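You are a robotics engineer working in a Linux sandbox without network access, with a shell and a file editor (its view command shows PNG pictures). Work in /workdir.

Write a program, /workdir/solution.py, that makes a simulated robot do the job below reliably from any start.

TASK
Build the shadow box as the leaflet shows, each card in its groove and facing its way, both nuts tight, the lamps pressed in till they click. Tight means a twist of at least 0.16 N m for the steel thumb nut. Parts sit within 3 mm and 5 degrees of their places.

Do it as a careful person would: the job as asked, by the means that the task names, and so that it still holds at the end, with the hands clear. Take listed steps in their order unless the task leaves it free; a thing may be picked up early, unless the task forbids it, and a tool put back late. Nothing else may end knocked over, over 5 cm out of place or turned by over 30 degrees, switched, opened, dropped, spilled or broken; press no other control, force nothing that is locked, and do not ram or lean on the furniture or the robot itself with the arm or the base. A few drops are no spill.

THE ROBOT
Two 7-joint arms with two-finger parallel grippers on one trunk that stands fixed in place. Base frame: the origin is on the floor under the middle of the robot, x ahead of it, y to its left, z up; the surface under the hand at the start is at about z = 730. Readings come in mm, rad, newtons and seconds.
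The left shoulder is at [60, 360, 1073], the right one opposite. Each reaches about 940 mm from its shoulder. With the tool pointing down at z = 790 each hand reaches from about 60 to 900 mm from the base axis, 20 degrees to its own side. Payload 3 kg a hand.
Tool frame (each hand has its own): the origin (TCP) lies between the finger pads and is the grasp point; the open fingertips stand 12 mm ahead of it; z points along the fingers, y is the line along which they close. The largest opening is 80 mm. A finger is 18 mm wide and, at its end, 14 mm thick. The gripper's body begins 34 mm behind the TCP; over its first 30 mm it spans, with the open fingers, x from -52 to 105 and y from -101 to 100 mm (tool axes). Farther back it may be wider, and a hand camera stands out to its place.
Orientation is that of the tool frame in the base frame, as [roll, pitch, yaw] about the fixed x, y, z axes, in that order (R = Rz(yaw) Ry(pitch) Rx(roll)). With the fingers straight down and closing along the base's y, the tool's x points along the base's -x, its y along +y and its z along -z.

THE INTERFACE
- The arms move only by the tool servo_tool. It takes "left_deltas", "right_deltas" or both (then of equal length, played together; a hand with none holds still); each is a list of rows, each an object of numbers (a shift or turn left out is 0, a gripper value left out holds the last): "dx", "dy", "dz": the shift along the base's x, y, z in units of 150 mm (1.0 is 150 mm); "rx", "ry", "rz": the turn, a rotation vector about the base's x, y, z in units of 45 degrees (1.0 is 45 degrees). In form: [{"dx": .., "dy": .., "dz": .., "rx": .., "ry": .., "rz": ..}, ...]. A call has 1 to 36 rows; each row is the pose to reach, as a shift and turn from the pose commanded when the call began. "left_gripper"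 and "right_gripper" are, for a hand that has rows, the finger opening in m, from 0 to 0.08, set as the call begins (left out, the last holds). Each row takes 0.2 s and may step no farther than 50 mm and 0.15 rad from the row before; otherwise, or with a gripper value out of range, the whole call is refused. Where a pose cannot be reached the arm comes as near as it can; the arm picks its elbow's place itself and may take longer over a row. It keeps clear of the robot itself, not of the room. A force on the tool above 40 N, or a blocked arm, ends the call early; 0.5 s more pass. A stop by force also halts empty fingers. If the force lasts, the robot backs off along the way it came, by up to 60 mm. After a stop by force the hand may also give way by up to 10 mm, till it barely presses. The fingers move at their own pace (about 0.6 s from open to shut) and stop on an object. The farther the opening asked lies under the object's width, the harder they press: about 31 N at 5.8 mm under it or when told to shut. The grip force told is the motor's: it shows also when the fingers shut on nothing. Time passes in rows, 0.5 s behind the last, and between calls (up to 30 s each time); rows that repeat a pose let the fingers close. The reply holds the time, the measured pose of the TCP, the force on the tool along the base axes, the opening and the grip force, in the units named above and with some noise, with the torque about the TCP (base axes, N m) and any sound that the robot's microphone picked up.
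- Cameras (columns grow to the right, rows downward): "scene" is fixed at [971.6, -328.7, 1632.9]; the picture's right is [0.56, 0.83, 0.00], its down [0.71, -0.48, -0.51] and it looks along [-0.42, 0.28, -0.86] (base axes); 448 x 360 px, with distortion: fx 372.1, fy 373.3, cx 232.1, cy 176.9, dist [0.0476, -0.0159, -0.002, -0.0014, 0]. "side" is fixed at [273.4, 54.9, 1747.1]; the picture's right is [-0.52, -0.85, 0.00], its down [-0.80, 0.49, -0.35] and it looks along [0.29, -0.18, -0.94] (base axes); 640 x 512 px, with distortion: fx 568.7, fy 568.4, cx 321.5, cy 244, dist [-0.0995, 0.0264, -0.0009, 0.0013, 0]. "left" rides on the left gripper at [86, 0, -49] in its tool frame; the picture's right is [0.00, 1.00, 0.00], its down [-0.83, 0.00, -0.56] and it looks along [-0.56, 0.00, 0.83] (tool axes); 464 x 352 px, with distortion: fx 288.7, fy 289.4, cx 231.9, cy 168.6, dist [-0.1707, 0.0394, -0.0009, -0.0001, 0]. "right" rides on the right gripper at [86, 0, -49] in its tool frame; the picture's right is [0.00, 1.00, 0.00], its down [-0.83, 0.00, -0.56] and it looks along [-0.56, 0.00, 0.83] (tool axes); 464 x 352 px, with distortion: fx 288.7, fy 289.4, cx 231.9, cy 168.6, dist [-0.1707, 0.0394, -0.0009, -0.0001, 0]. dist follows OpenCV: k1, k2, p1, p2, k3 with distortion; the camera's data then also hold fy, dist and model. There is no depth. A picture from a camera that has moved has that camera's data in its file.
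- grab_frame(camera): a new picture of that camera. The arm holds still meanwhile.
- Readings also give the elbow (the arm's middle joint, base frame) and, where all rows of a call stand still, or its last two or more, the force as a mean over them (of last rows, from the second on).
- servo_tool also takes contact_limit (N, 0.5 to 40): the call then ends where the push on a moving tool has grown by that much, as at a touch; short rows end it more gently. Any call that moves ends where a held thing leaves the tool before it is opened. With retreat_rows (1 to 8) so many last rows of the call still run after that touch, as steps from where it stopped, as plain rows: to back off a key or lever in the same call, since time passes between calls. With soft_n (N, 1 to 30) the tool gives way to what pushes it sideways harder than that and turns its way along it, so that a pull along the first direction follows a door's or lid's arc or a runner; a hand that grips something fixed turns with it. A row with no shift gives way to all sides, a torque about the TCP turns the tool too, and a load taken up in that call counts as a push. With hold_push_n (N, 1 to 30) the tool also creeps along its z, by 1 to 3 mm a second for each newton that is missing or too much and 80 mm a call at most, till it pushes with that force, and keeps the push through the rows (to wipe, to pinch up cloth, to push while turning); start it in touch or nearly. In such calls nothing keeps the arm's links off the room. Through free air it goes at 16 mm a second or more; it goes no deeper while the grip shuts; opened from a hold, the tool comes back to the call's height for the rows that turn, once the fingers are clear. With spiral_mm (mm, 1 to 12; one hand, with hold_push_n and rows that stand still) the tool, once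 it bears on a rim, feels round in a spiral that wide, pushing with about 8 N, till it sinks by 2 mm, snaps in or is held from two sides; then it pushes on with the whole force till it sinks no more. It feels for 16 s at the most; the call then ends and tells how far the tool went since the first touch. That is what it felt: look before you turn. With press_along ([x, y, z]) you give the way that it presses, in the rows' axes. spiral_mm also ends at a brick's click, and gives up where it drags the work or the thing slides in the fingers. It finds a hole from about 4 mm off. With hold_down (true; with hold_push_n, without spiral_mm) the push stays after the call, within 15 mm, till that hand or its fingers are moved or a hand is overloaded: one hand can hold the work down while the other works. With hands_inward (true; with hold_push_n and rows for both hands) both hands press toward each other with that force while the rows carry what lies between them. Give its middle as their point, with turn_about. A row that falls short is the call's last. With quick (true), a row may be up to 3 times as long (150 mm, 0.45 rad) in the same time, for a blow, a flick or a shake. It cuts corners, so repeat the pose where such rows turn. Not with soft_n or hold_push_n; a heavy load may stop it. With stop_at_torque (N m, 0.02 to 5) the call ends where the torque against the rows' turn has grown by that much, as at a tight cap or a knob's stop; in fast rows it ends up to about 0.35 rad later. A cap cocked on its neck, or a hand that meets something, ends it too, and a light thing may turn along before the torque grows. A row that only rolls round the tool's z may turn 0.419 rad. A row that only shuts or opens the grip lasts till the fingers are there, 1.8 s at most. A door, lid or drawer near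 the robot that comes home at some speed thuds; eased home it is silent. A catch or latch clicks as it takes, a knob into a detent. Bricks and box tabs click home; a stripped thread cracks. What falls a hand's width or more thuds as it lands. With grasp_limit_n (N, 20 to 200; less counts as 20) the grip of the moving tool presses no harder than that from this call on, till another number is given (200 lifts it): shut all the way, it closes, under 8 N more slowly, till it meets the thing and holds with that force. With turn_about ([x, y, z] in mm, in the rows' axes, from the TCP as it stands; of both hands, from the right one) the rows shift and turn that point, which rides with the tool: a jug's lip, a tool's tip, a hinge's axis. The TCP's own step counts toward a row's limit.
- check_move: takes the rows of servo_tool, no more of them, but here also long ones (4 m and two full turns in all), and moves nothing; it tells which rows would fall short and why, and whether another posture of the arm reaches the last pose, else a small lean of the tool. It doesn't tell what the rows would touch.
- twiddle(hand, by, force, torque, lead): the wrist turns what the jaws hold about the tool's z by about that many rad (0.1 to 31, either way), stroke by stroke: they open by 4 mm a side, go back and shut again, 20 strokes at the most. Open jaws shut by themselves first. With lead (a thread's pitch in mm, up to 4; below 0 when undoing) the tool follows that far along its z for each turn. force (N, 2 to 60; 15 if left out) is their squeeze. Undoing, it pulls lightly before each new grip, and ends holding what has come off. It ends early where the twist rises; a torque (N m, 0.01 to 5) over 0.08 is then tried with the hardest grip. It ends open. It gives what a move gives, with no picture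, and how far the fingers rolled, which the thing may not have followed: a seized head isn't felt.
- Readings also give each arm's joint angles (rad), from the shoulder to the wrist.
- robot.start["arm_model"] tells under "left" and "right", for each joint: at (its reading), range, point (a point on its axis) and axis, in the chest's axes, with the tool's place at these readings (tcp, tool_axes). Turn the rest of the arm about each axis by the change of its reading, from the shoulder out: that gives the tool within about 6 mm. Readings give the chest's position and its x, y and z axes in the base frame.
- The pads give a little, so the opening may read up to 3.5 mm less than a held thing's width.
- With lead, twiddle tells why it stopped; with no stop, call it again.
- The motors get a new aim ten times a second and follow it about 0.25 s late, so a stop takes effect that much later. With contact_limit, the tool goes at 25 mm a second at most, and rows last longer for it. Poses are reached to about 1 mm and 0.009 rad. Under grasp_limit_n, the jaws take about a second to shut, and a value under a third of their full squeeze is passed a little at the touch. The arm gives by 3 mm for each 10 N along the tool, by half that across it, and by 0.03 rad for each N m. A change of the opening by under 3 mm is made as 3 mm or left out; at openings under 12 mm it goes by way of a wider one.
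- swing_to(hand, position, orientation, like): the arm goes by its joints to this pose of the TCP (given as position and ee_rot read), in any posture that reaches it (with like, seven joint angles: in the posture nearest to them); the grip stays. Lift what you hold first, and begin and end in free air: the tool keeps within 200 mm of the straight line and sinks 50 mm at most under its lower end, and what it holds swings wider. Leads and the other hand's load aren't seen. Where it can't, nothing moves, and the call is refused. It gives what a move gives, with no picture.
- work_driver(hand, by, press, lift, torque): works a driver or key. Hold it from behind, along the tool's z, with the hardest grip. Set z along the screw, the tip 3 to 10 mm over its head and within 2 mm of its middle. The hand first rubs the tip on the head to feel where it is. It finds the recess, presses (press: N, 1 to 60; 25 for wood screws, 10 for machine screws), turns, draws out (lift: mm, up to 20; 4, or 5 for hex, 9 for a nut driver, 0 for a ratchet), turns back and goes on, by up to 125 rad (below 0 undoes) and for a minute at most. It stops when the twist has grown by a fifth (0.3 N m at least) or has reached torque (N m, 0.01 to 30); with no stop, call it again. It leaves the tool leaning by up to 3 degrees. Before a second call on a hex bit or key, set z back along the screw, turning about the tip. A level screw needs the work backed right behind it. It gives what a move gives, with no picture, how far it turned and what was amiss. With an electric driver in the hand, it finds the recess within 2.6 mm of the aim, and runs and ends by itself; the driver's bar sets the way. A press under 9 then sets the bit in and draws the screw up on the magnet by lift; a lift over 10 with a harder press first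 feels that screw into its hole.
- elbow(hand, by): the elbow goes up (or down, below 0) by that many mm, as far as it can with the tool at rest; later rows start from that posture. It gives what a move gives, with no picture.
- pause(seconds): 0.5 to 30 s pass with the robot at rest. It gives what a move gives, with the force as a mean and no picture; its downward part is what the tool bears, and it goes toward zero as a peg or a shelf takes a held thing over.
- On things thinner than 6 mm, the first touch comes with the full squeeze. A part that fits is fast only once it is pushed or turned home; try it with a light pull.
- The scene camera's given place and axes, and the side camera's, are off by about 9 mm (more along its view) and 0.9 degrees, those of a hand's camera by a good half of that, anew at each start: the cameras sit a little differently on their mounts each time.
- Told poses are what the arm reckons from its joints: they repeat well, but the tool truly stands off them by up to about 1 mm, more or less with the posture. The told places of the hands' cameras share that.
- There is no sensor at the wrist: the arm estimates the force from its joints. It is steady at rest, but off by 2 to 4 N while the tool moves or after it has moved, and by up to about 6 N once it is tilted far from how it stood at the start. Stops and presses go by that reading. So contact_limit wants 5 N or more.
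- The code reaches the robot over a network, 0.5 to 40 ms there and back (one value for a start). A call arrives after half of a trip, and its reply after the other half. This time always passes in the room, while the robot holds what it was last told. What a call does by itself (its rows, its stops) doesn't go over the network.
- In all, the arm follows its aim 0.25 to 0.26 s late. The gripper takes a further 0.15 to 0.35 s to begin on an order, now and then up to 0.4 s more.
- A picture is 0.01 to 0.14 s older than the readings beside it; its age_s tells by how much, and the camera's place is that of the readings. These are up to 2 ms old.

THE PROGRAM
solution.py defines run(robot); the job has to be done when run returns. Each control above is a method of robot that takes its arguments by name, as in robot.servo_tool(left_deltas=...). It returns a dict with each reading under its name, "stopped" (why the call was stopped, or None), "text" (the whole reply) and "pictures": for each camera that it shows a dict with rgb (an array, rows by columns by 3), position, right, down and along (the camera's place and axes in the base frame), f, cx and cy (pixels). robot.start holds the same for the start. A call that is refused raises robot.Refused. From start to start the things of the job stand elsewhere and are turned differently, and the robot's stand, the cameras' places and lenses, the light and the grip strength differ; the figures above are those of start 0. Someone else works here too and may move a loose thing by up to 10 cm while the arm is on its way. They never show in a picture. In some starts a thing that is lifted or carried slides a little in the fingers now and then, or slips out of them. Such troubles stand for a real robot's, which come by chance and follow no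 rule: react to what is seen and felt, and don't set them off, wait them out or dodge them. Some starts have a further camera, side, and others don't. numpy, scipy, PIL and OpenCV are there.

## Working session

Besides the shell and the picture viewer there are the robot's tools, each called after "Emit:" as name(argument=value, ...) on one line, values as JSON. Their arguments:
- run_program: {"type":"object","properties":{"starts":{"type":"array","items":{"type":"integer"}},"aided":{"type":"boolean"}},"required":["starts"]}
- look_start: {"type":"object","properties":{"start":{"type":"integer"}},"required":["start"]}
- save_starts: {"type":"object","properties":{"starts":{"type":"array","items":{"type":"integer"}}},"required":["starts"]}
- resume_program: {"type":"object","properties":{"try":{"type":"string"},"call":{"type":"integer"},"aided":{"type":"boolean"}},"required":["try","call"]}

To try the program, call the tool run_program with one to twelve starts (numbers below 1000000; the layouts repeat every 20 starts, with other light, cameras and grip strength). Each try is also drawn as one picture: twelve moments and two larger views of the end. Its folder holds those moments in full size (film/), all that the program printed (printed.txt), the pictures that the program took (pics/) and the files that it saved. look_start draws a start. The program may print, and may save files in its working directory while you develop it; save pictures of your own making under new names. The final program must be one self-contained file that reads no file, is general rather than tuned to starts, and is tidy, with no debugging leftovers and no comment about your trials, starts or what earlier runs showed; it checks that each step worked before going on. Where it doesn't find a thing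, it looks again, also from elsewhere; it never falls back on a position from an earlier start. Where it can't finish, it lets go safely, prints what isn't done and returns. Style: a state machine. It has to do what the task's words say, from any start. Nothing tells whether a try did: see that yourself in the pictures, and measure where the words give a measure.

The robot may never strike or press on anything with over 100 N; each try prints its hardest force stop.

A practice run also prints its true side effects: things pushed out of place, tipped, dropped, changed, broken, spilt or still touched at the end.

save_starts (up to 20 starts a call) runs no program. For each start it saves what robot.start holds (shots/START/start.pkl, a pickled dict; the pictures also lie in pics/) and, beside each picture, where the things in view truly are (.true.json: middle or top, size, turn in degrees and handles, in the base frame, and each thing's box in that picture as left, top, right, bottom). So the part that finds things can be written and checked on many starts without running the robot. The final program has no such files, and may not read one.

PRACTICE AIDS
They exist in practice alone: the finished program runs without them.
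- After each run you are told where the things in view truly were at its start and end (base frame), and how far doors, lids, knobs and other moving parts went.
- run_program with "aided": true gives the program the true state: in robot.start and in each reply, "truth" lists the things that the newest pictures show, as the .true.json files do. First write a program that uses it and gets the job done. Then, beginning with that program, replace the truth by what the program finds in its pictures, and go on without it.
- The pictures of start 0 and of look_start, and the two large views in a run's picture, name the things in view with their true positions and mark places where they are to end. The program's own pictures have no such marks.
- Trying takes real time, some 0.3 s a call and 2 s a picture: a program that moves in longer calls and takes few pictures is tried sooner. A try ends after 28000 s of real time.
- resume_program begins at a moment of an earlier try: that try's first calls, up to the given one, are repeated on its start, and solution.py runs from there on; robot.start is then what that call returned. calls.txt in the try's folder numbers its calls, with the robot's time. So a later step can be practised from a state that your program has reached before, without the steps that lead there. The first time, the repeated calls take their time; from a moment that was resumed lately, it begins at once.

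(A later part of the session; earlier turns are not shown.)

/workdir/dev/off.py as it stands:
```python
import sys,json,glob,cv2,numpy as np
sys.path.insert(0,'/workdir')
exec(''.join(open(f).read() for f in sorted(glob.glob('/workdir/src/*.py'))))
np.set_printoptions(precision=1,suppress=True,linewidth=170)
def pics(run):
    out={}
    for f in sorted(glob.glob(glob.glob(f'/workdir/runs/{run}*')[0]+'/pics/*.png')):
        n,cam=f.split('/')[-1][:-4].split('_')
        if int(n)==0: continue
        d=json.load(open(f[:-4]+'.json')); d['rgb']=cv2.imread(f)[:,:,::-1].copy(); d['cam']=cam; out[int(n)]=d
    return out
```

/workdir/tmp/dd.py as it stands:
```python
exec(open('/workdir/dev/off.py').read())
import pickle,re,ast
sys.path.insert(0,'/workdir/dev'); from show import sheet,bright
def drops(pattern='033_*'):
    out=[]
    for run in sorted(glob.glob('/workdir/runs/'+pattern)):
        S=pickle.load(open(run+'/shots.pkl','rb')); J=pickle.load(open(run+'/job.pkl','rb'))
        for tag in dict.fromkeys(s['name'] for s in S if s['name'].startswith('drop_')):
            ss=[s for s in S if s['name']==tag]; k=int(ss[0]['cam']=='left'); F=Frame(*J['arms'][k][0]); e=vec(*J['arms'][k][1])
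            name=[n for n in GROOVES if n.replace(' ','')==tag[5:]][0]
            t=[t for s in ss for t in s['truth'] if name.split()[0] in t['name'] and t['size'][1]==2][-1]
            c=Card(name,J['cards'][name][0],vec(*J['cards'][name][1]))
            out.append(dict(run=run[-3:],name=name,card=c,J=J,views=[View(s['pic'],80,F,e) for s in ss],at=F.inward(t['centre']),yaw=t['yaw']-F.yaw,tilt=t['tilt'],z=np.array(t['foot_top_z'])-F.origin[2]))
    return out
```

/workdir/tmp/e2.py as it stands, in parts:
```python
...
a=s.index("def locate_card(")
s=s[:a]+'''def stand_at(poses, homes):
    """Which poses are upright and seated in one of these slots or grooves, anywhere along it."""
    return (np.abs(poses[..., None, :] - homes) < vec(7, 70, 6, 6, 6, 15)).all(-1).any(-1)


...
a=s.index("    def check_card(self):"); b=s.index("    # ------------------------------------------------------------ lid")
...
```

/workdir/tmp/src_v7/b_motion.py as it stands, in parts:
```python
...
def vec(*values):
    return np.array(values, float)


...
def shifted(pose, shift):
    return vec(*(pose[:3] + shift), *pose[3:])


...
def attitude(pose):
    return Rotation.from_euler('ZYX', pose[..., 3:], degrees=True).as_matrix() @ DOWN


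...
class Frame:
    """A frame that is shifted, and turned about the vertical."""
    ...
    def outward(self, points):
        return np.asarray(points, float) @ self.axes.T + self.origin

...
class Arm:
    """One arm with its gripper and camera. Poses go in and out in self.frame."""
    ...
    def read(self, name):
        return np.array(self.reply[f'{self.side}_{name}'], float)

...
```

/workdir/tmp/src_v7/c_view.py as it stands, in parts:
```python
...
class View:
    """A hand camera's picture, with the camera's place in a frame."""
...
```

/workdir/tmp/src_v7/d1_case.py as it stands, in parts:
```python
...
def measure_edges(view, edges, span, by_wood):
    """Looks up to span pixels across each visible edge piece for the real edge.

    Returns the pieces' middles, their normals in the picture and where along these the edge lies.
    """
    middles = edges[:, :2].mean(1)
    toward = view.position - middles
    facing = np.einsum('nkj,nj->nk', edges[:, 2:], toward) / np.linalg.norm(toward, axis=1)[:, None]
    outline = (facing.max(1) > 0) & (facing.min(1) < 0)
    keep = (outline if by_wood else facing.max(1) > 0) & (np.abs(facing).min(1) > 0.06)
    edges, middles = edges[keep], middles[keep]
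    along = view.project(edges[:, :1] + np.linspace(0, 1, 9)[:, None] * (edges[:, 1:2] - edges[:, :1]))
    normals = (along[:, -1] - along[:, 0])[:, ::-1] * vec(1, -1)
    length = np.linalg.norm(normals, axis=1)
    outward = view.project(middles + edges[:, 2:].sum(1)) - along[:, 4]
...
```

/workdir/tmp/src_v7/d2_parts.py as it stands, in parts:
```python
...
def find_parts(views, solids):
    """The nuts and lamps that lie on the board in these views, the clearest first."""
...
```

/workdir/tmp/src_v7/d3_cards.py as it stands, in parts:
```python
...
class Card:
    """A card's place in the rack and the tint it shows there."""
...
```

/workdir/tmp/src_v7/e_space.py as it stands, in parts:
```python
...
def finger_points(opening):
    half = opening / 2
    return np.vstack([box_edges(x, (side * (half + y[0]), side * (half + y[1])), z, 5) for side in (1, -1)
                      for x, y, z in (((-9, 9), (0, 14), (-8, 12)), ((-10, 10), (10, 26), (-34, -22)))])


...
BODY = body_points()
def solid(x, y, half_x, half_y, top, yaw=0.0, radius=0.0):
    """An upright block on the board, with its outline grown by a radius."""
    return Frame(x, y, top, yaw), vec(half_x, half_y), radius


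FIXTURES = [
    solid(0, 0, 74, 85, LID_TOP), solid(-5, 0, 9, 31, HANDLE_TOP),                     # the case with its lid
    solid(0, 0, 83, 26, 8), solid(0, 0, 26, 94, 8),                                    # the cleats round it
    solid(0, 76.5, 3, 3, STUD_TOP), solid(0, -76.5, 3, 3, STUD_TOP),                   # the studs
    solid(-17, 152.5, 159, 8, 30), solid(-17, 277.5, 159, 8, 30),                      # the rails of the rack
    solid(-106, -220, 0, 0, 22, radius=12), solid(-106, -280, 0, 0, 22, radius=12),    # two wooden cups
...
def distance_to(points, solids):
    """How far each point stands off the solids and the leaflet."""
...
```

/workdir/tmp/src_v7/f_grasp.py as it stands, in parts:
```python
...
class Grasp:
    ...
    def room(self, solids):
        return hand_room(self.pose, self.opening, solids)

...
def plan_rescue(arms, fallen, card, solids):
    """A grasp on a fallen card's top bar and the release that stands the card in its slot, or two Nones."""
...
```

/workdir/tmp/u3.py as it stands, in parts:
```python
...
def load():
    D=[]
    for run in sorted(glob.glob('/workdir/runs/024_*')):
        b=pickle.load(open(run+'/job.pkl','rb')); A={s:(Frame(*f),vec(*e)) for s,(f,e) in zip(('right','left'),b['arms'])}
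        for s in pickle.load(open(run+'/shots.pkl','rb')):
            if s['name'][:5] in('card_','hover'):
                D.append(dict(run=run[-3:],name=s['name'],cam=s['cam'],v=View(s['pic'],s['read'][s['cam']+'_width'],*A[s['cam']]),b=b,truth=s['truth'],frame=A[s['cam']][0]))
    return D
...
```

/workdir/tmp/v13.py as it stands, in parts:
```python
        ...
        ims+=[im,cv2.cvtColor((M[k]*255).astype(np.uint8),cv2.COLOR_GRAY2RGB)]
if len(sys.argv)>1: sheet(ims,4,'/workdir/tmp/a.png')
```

View /workdir/runs/037_start281/film.png

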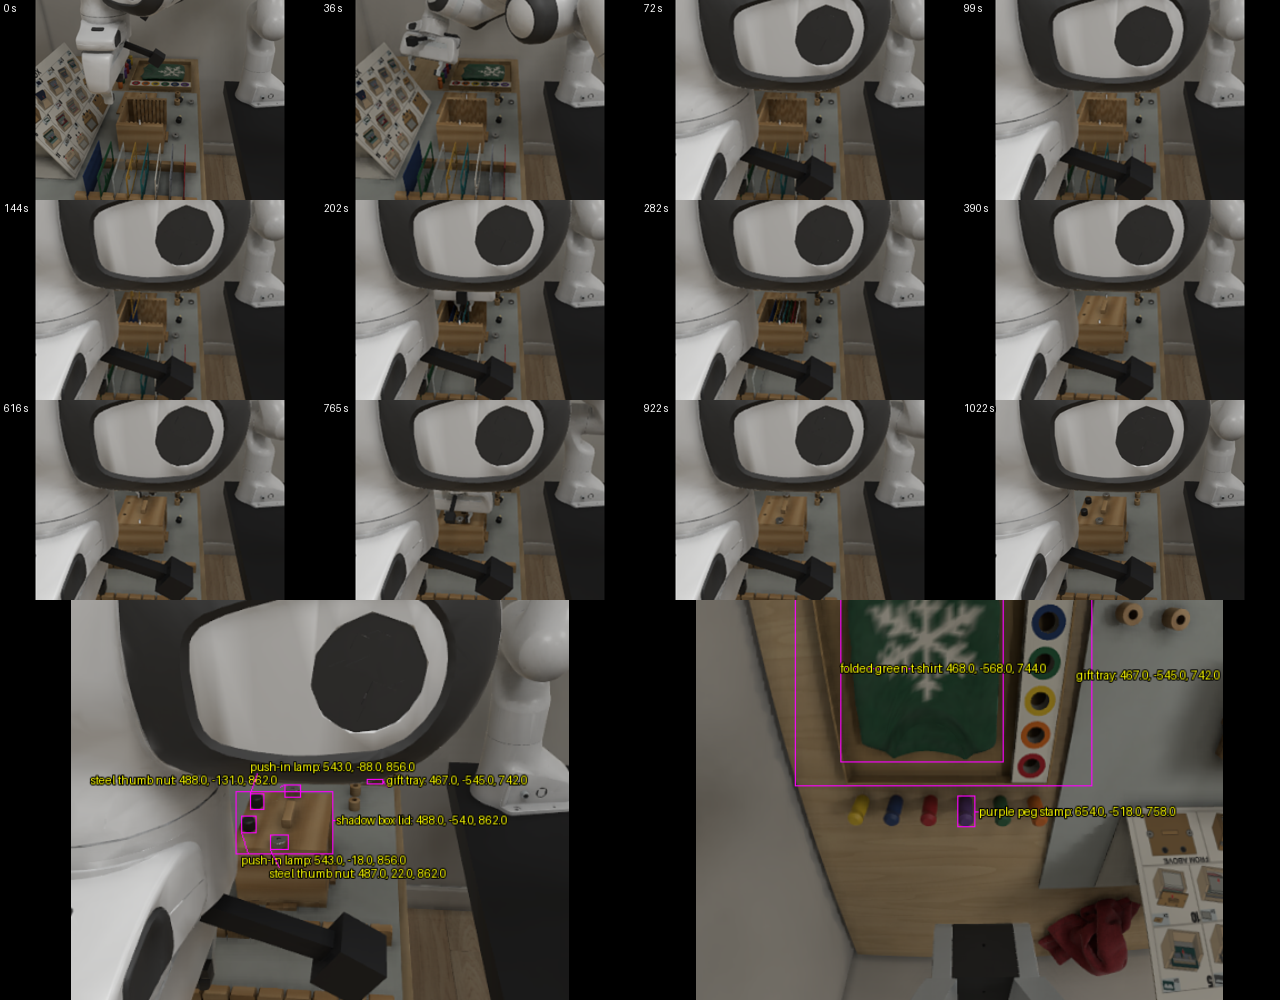

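```bash
cd /workdir; cat > tmp/v22.py <<'EOF'
exec(open('/workdir/dev/off.py').read())
P=pics('037_start281'); print([k for k in P if 230<k<290])
ks=[k for k in P if 245<k<270]
ims=[cv2.putText(np.clip(P[k]['rgb'][:,:,::-1]*1.5,0,255).astype(np.uint8),str(k),(5,20),0,0.7,(0,255,255),2) for k in (ks[0],ks[-1])]
for k in (ks[0],ks[-1]): print(k,P[k]['position'],P[k]['along'])
cv2.imwrite('/workdir/tmp/a.png',np.hstack(ims))
EOF
python3 tmp/v22.py; cat src/d1_case.py; sed -n 1,110p src/d2_parts.py
```

```text
[231, 233, 235, 238, 240, 242, 244, 246, 248, 250, 253, 255, 257, 259, 263, 277, 279]
246 [539.1, -80.8, 1056.4] [-0.2194, 0.1212, -0.9681]
263 [544.0, -353.1, 808.8] [-0.0042, 0.5607, -0.8281]


# ---------------------------------------------------------------- finding the case

RIM, LID_TOP, STUD_TOP, NUT_TOP, HANDLE_TOP, LAMP_TOP = 111.0, 117.0, 129.0, 130.0, 135.0, 137.0

# What shows round the case at two heights: a weight (wood is above zero, the grey board below) and spans of x and y.
WOOD_PATCHES = {0: [(1.0, -70, 70, -80, 80), (-1.0, -186, -90, -310, 130), (-0.3, -90, -25, -315, -95),
                    (0.5, -215, -197, -310, 130), (0.3, -186, 100, -345, -325)],
                108: [(1.0, -70, 70, -80, 80), (-0.5, 78, 100, -80, 80), (-0.3, -70, 70, 88, 104),
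                      (-0.3, -70, 70, -104, -88)]}


def wood_map(view):
    """A picture that is 1 on wood and -1 on grey or white."""
    warm = warmth(cv2.GaussianBlur(view.rgb, (0, 0), 1.0))
    levels = np.clip(warm[view.free > 0] * 500 + 64, 0, 255).astype(np.uint8)
    middle = (cv2.threshold(levels, 0, 1, cv2.THRESH_OTSU)[0] - 64) / 500
    return np.clip((warm - middle) / 0.04, -1, 1).astype(np.float32) * view.free


def mean_wood(views, points):
    pixels = [view.project(points) for view in views]
    seen = sum(View.pick(view.free, p) for view, p in zip(views, pixels))
    return sum(View.pick(wood_map(view), p) for view, p in zip(views, pixels)) / np.maximum(seen, 1)


def find_board(views, table_z=730.0):
    """The rough board frame from views in the base frame, and how well it fits (up to 1)."""
    board_z, cell = table_z + 9, 4.0
    xs, ys = np.arange(100, 1000, cell), np.arange(-640, 640, cell)
    maps = {z: mean_wood(views, plane(xs, ys, board_z + z)) for z in WOOD_PATCHES}
    reach = np.arange(-380, 381, cell)
    best = (-1.0, None)
    for yaw in range(-44, 45, 2):
        x, y, _ = np.moveaxis(Frame(yaw=yaw).inward(plane(reach, reach, 0)), -1, 0)
        score = 0
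        for z, patches in WOOD_PATCHES.items():
            masks = [(weight, (x > x0) & (x < x1) & (y > y0) & (y < y1)) for weight, x0, x1, y0, y1 in patches]
            score = score + cv2.filter2D(maps[z], -1, sum(weight * mask / mask.sum() for weight, mask in masks),
                                         borderType=cv2.BORDER_CONSTANT)
        score /= sum(abs(patch[0]) for patches in WOOD_PATCHES.values() for patch in patches)
        i, j = np.unravel_index(score.argmax(), score.shape)
        if score[i, j] > best[0]:
            best = (score[i, j], Frame(xs[i], ys[j], board_z, yaw))
    return best[1], best[0]


def block_edges(half_x, half_y, bottom, top, piece=24.0):
    """Short pieces of a block's edges: their two ends, and the normals of the two faces that meet there."""
    middle, half = vec(0, 0, (top + bottom) / 2), vec(half_x, half_y, (top - bottom) / 2)
    pieces = []
    for along in range(3):
        first, second = np.delete(np.eye(3), along, 0)
        cuts = np.linspace(3 - half[along], half[along] - 3, int(2 * half[along] / piece) + 1)
        for a, b, (t0, t1) in itertools.product((first, -first), (second, -second), zip(cuts, cuts[1:])):
            base = middle + (a + b) * half
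            pieces.append([base + t0 * np.eye(3)[along], base + t1 * np.eye(3)[along], a, b])
    return np.array(pieces)


def case_edges():
    edges = block_edges(73, 84, 0, RIM)
    x, y, z = edges[:, :2].mean(1).T
    open_front, behind_cleat = (x < -72) & (z > RIM - 1), (z < 1) & (np.minimum(abs(x), abs(y)) < 45)
    return edges[~open_front & ~behind_cleat]


def measure_edges(view, edges, span, by_wood):
    """Looks up to span pixels across each visible edge piece for the real edge.

    Returns the pieces' middles, their normals in the picture and where along these the edge lies.
    """
    middles = edges[:, :2].mean(1)
    toward = view.position - middles
    facing = np.einsum('nkj,nj->nk', edges[:, 2:], toward) / np.linalg.norm(toward, axis=1)[:, None]
    outline = (facing.max(1) > 0) & (facing.min(1) < 0)
    keep = (outline if by_wood else facing.max(1) > 0) & (np.abs(facing).min(1) > 0.06)
    edges, middles = edges[keep], middles[keep]
    along = view.project(edges[:, :1] + np.linspace(0, 1, 9)[:, None] * (edges[:, 1:2] - edges[:, :1]))
    normals = (along[:, -1] - along[:, 0])[:, ::-1] * vec(1, -1)
    length = np.linalg.norm(normals, axis=1)
    outward = view.project(middles + edges[:, 2:].sum(1)) - along[:, 4]
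    normals *= (np.sign((normals * outward).sum(1)) / np.maximum(length, 1e-6))[:, None]
    offsets = np.arange(-span - 2, span + 2.1, 0.5)
    rgb, free = view.colours(along[:, :, None] + offsets[:, None] * normals[:, None, None])
    profile = rgb.mean(1)
    if by_wood:
        strength = -ndimage.gaussian_filter1d(warmth(profile), 2, 1, order=1) / 0.004
    else:
        slope = ndimage.gaussian_filter1d(profile, 1.5, 1, order=1)
        strength = np.linalg.norm(slope, axis=-1) / (0.02 * profile.mean((1, 2))[:, None] + 0.3)
    rows, peak = np.arange(len(edges)), strength[:, 4:-4].argmax(1) + 4
    before, top, after = (strength[rows, peak + k] for k in (-1, 0, 1))
    good = (top > 1) & (top >= np.maximum(before, after)) & free.all((1, 2)) & (length > 6)
    offset = offsets[peak] + 0.25 * (before - after) / np.minimum(before - 2 * top + after, -1e-6)
    return middles[good], normals[good], ((normals * along[:, 4]).sum(1) + offset)[good]


# With the number of edge pieces that agree, and their share of those measured.
CaseFit = collections.namedtuple('CaseFit', 'frame mount_error agreeing share')


def fit_case(views, frame, mount_error, spread, spans):
    """Moves a frame, and the camera on its mount, till the case's edges lie on those in the pictures.

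    spread: how far x, y, z, yaw and the six mount errors may be off.
    """
    def settle(values):
        change = values * spread
        found, error = frame.moved(*change[:4]), mount_error + change[4:]
        for view in views:
            view.place(found, error)
        return found, error

    def misses(values):
        settle(values)
        return np.concatenate([(view.project(points) * normals).sum(1) - seen
                               for view, (points, normals, seen) in zip(views, marks)])

    values, edges = np.zeros(10), case_edges()
    for span in spans:
        settle(values)
        marks = [measure_edges(view, edges, span, by_wood=span > 4) for view in views]
        values = least_squares(lambda v: np.r_[misses(v), 0.3 * v], values, loss='cauchy', f_scale=span / 5).x
    agreeing = np.abs(misses(values)) < 1
    return CaseFit(*settle(values), agreeing.sum(), agreeing.sum() / max(len(agreeing), 8 * len(views)))


def calibrate(views, guesses):
    """The exact board frame and the camera's error on its mount, from views all round the case.

    The walls' inner edges can pass for the outer ones, so the fit starts from several depths of the camera.
    """
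    spread = vec(10, 10, 5, 3, 5, 5, 8, 8, 8, 8)
    fits = [fit_case(views, frame, vec(0, 0, depth, 0, 0, 0), spread, (20, 12, 6, 3, 2, 2))
            for frame in guesses for depth in (0, -12, 12)]
    return max(fits, key=lambda fit: fit.agreeing)


# ---------------------------------------------------------------- finding the loose parts

class Part:
    """A nut, or a lamp on its side: 'at' is the middle of the nut or of the lamp's head, 'yaw' the stem's way."""

    def __init__(self, kind, at, yaw=0.0, score=0.0):
        self.kind, self.at, self.yaw, self.score = kind, vec(*at[:2], 0), yaw, score

    def solids(self):
        if self.kind == 'nut':
            return [solid(*self.at[:2], 0, 0, 13, radius=12.5)]
        stem = self.at + 17.5 * heading(self.yaw)
        return [solid(*self.at[:2], 10, 11, 22, self.yaw), solid(*stem[:2], 7.5, 0, 16, self.yaw, 5)]


def part_solids(parts):
    return [block for part in parts for block in part.solids()]


def circle(count):
    angles = np.linspace(0, 2 * np.pi, count, endpoint=False)
    return np.c_[np.cos(angles), np.sin(angles), 0 * angles]


def shifts(reach, step):
    ticks = np.arange(-reach, reach + step / 2, step)
    return plane(ticks, ticks, 0).reshape(-1, 3)


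def contrast(view, image, points, normals, moves, width, cap):
    """For each move of an outline and each of its points, by how much the image is higher outside than inside."""
    outside, inside = (view.project(points + side * width * normals + moves[:, None]) for side in (1, -1))
    free = View.pick(view.free, outside) * View.pick(view.free, inside)
    return np.tanh((View.pick(image, outside) - View.pick(image, inside)) / cap) * free


def fit_hole(view, middle, radius, reach):
    """The middle of a dark, level hole near a point, and how clear it is (up to 1)."""
    ring = circle(24)
    for span, step, width in ((reach, 0.75, 1.8), (0.8, 0.1, 1.2)):
        moves = shifts(span, step)
        score = contrast(view, view.light, middle + radius * ring, ring, moves, width, 0.8)
        best = score.mean(1).argmax()
        middle = middle + moves[best]
    return middle, np.sort(score[best])[:12].mean()


def fit_nut(view, at):
    middle, score = fit_hole(view, vec(*at[:2], 13), 3.25, 2.25)
    return Part('nut', middle, 0.0, score)


def lamp_outlines(view, at, yaw):
    """Points and outward normals on the outlines of a lamp's head and stem, at the height of its axis."""
    ring, hulls, outlines = circle(20)[:, [2, 0, 1]], [], []
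    for sections in (((-10, 10), (-8.5, 11), (10, 11)), ((10, 4.75), (25.5, 4.75), (28.7, 3.3), (30, 0))):
        body = Frame(*at[:2], 11, yaw).outward(np.vstack([radius * ring + vec(x, 0, 0) for x, radius in sections]))
        rays = body - view.position
        flat = view.position + rays * (11 - view.position[2]) / rays[:, 2:]
        hulls.append(cv2.convexHull(flat[:, :2].astype(np.float32))[:, 0])
    for hull, other in zip(hulls, hulls[::-1]):
        loop = np.r_[hull, hull[:1]].astype(float)
        run = np.r_[0, np.linalg.norm(np.diff(loop, axis=0), axis=1).cumsum()]
        points = np.stack([np.interp(np.linspace(0, run[-1], 32, endpoint=False), run, c) for c in loop.T], 1)
        tangents = np.roll(points, -1, 0) - np.roll(points, 1, 0)
        normals = np.c_[tangents[:, 1], -tangents[:, 0], np.zeros(32)] / np.linalg.norm(tangents, axis=1)[:, None]
        own = np.array([cv2.pointPolygonTest(other, tuple(p), True) < -1 for p in points])
        own |= ~own.any()
        outlines.append((np.c_[points, np.full(32, 11.0)][own], normals[own]))
    return outlines


def fit_lamp(view, at):
    """The lamp whose dark head lies near a point."""
    best = Part('lamp', at, 0.0, -1.0)
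    for turn, turn_step, reach, step, width in ((180, 10, 6, 2, 3.0), (10, 2.5, 2, 0.5, 1.5), (2, 1, 0.5, 0.25, 1.2)):
        moves, rough, best = shifts(reach, step), best, Part('lamp', at, 0.0, -1.0)
        for yaw in rough.yaw + np.arange(-turn, turn + 0.1, turn_step):
            head, stem = lamp_outlines(view, rough.at, yaw)
            score = (contrast(view, view.light, *head, moves, width, 0.5).mean(1)
                     - contrast(view, view.cream, *stem, moves, width, 0.7).mean(1)) / 2
            if score.max() > best.score:
                best = Part('lamp', rough.at + moves[score.argmax()], wrap(yaw), score.max())
    return best


def beyond(image, way):
    """A map of what lies a step away from each cell."""
    return np.roll(image, tuple(-np.round(way[:2]).astype(int)), (0, 1))


def disc(radius):
    return cv2.getStructuringElement(cv2.MORPH_ELLIPSE, (2 * radius + 1, 2 * radius + 1))


def hole_map(light):
    """High where a dark spot has a lighter ring all round it."""
    return np.min([beyond(light, 7.5 * way) for way in circle(8)], 0) - light


def lamp_map(light, cream):
    """High where a dark head has a cream stem on some side."""
    head, scores = cv2.dilate(light, disc(4)), []
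    light, cream = (cv2.GaussianBlur(image, (0, 0), 1.5) for image in (light, cream))
    for along in circle(24):
        across = vec(-along[1], along[0], 0)
        board = np.mean([beyond(light, 18 * way) for way in (across, -across, -along)], 0)
        stem = beyond(cream, 21 * along) - np.maximum(*(beyond(cream, 21 * along + k * across) for k in (11, -11)))
```

View /workdir/tmp/a.png

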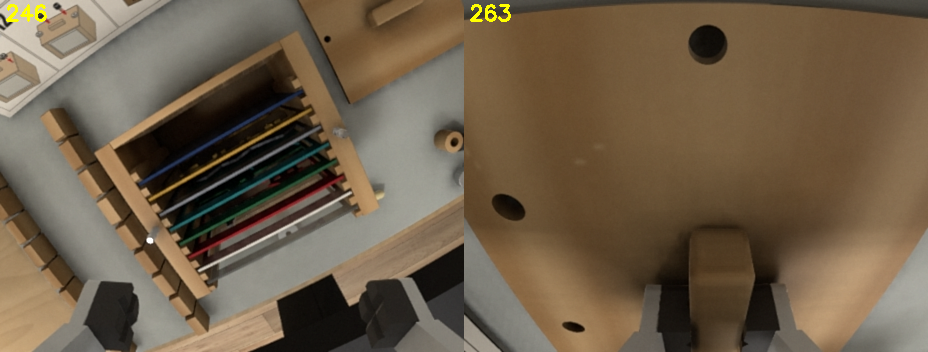

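```bash
cd /workdir; cat > tmp/v22.py <<'EOF'
exec(open('/workdir/dev/off.py').read())
P=pics('037_start281'); ks=[k for k in P if 277<k<312]; print(ks)
ks=[ks[0],ks[-1]] if len(ks)<7 else [ks[0],ks[6]]
ims=[cv2.putText(np.clip(P[k]['rgb'][:,:,::-1]*1.5,0,255).astype(np.uint8),str(k),(5,20),0,0.7,(0,255,255),2) for k in ks]
F=Frame(488,-55,738,0)
for k in ks: print(k,[(p.kind,F.outward(p.at)[:2],round(float(p.score),2)) for p in find_parts([View(P[k],80,F)],FIXTURES)])
cv2.imwrite('/workdir/tmp/a.png',np.hstack(ims))
EOF
python3 tmp/v22.py
```

```text
[279, 292, 299, 301, 303, 305, 307, 309]
279 [('nut', array([379.2, -48.7]), 0.99), ('lamp', array([ 370.5, -140.2]), 0.76)]
307 [('lamp', array([ 375.5, -143.2]), 0.65)]
```

View /workdir/tmp/a.png

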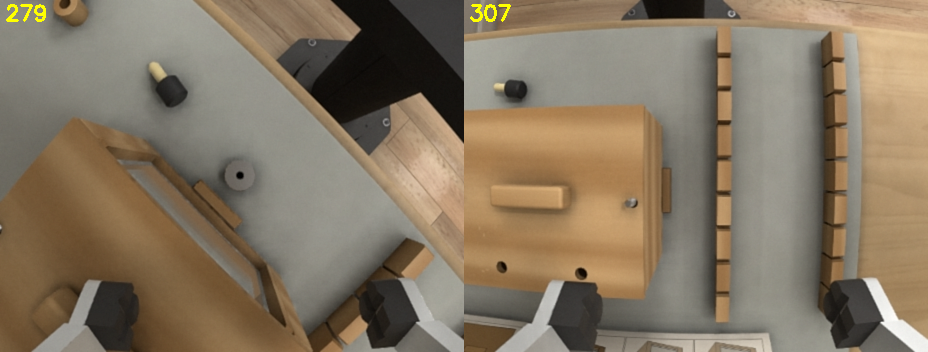

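```bash
cd /workdir; cat > tmp/v22.py <<'EOF'
exec(open('/workdir/dev/off.py').read())
P=pics('037_start281'); ks=[292,301,303,309]
ims=[cv2.putText(np.clip(P[k]['rgb'][:,:,::-1]*1.5,0,255).astype(np.uint8),str(k),(5,20),0,0.7,(0,255,255),2) for k in ks]
F=Frame(488,-55,738,0)
for k in ks: print(k,[(p.kind,F.outward(p.at)[:2],round(float(p.score),2)) for p in find_parts([View(P[k],80,F)],FIXTURES)])
cv2.imwrite('/workdir/tmp/a.png',np.vstack([np.hstack(ims[:2]),np.hstack(ims[2:])]))
EOF
python3 tmp/v22.py
```

```text
292 [('nut', array([ 558.2, -271.2]), 1.0)]
301 [('nut', array([ 313.1, -279.4]), 0.89), ('nut', array([ 461.5, -220.2]), 0.81), ('lamp', array([ 360. , -288.8]), 0.47)]
303 [('nut', array([ 330.1, -277.6]), 0.9), ('lamp', array([ 376.5, -138.5]), 0.76), ('nut', array([ 477.4, -218.4]), 0.75)]
309 [('nut', array([ 330.6, -276.9]), 1.0)]
```

View /workdir/tmp/a.png

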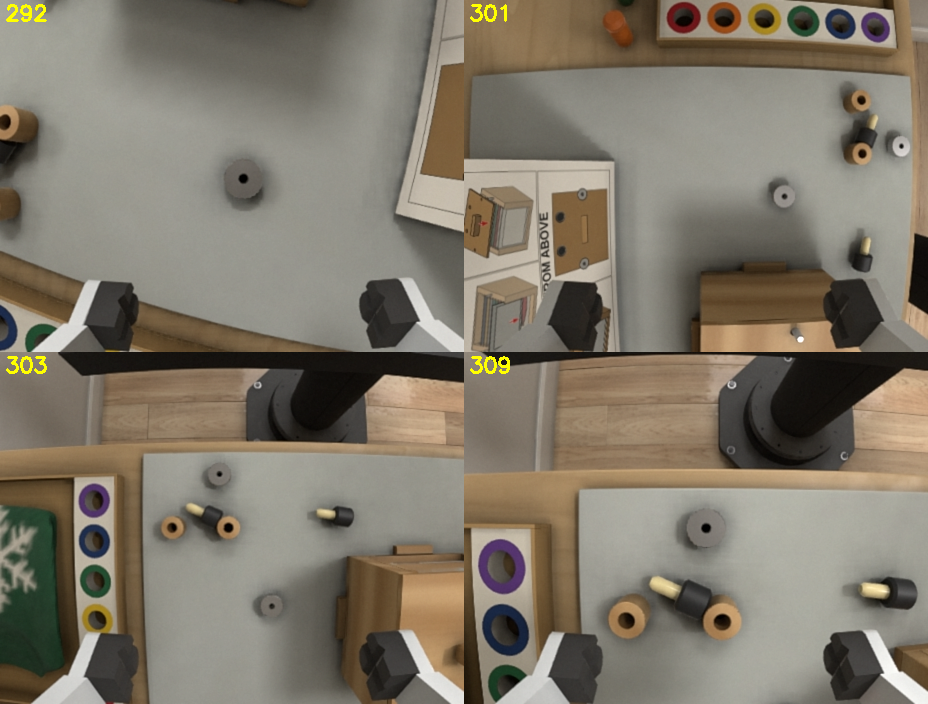

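```bash
cd /workdir; grep -A9 " rescue_card" runs/035_start102/states.txt | cut -c1-150 | sed -n 11,34p; cat > tmp/v23.py <<'EOF'
exec(open('/workdir/tmp/dd.py').read())
class R: pass
r=R(); r.start=pickle.load(open('/workdir/shots/2/start.pkl','rb'))
J=pickle.load(open('/workdir/runs/035_start102/job.pkl','rb'))
A=[Arm(r,'right'),Arm(r,'left')]
for a,(f,e) in zip(A,J['arms']): a.frame=Frame(*f)
p=vec(-19.7,220.5,74.8,88.8,2.6,-32.1); p[:3]-=42*attitude(p)[:,2]
bars=[vec(v[0],215,93) for k,v in J['cards'].items() if k not in('gold card','blue card')]
S=FIXTURES+[solid(*b[:2],1,68,100) for b in bars]
g,rel=plan_rescue(A,p,Card('gold card',1,vec(0,0,0)),S); print(p,g.arm.side,g.pose,g.room(S))
T=FIXTURES+[solid(*b[:2],5,68,100) for b in bars]
for back in (35,25,15,5,0):
    q=shifted(g.pose,-back*attitude(g.pose)[:,2]); ax=attitude(q)
    B=BODY@ax.T+q[:3]; Fp=finger_points(16)@ax.T+q[:3]
    print(back,q[:3],[round(distance_to(P,X).min(),1) for P in (B,Fp) for X in (S,T)],B[distance_to(B,T).argmin()],B[:,2].min())
EOF
python3 tmp/v23.py
```

```text
--
161 t239 real504 rescue_card ['gold card']
   > take right [-42.  222.5 110.3  88.8   2.6 -32.1] w 2 o 16 room -11.9
      162 servo r t244.3 [378.2, 220.7, 878.1] w15.5 F[-1.1, 2.4, -1.2]  
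      163 servo r t246.3 [391.2, 219.3, 859.2] w15.5 F[1.1, 0.9, -0.1]  stopped in row 7 (right hand): the force on the tool changed by as much as was
      164 servo r t247.3 [391.7, 219.5, 858.7] w15.5 F[0.6, 0.8, -0.2]  stopped in row 3 (right hand): the force on the tool changed by as much as was
   > TROUBLE rescue_card the fingers met something on their way down
      165 servo r t248.2 [391.4, 218.9, 922.2] w15.5 F[0.0, 2.1, 0.5]  
165 t248 real522 find_card ['gold card']
      166 servo r t252.4 [325.1, 15.9, 1063.2] w79.7 F[0.3, 2.0, -0.6]  
      168 servo r t254.1 [325.2, 186.0, 1063.4] w79.7 F[0.0, 1.2, -0.1]  
      170 servo r t257.7 [329.0, 42.5, 1081.5] w79.7 F[0.7, 0.6, -0.8]  
      172 servo r t259.4 [329.5, 205.8, 1081.0] w79.7 F[1.3, 2.0, -1.1]  
      174 servo r t261.8 [549.1, 42.0, 1082.7] w79.7 F[1.2, 2.7, 0.3]  
      176 servo r t264.0 [530.6, 205.3, 1082.7] w79.7 F[0.2, 1.5, -1.1]  
177 t264 real550 rescue_card ['gold card']
   > take right [-42.1 221.1 110.1  89.    2.2 -32.4] w 2 o 16 room -12.1
      178 servo r t270.0 [378.1, 219.6, 878.4] w15.5 F[-1.0, 2.7, -0.3]  
      179 servo r t272.0 [391.8, 218.8, 858.8] w15.5 F[0.9, 1.9, 0.7]  stopped in row 8 (right hand): the force on the tool changed by as much as was 
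      180 servo r t273.1 [391.8, 218.6, 858.9] w15.5 F[-0.3, 2.4, 3.0]  stopped in row 3 (right hand): the force on the tool changed by as much as was
   > TROUBLE rescue_card the fingers met something on their way down
      181 servo r t274.0 [391.6, 218.4, 922.1] w15.5 F[-0.3, 1.5, 0.0]  
181 t274 real573 find_card ['gold card']
      182 servo r t277.5 [324.8, 16.5, 1063.9] w79.6 F[0.6, 2.2, -0.5]  
[-42.  222.6 110.3  88.8   2.6 -32.1] right [-42.  222.6 110.3  88.8   2.6 -32.1] 2.5918836673677106
35 [-60.5 224.3 140. ] [np.float64(18.4), np.float64(17.5), np.float64(17.7), np.float64(17.7)] [-165.5  245.3  113.1] 113.1487668372683
25 [-55.2 223.8 131.5] [np.float64(9.9), np.float64(9.9), np.float64(9.3), np.float64(9.3)] [-151.8  244.9  109.9] 104.68626815241511
15 [-49.9 223.3 123. ] [np.float64(2.5), np.float64(1.4), np.float64(5.5), np.float64(3.6)] [-146.5  244.4  101.4] 96.22376946756191
5 [-44.6 222.8 114.6] [np.float64(-0.1), np.float64(-4.1), np.float64(5.9), np.float64(2.9)] [-142.1  203.9   94.8] 87.76127078270872
0 [-42.  222.6 110.3] [np.float64(2.6), np.float64(-1.4), np.float64(5.0), np.float64(2.2)] [-139.4  203.7   90.6] 83.53002144028213
```

```bash
cd /workdir && cmp solution.py tmp/solution_v7.py && echo same && wc -l solution.py && python3 dev/lint.py; awk 'length>120' solution.py | wc -l; grep -n -i -E "truth|open\(|pickle|debug|start [0-9]|trial" solution.py | head -20
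```

```text
same
1822 solution.py
attrs not defined set()
0
```

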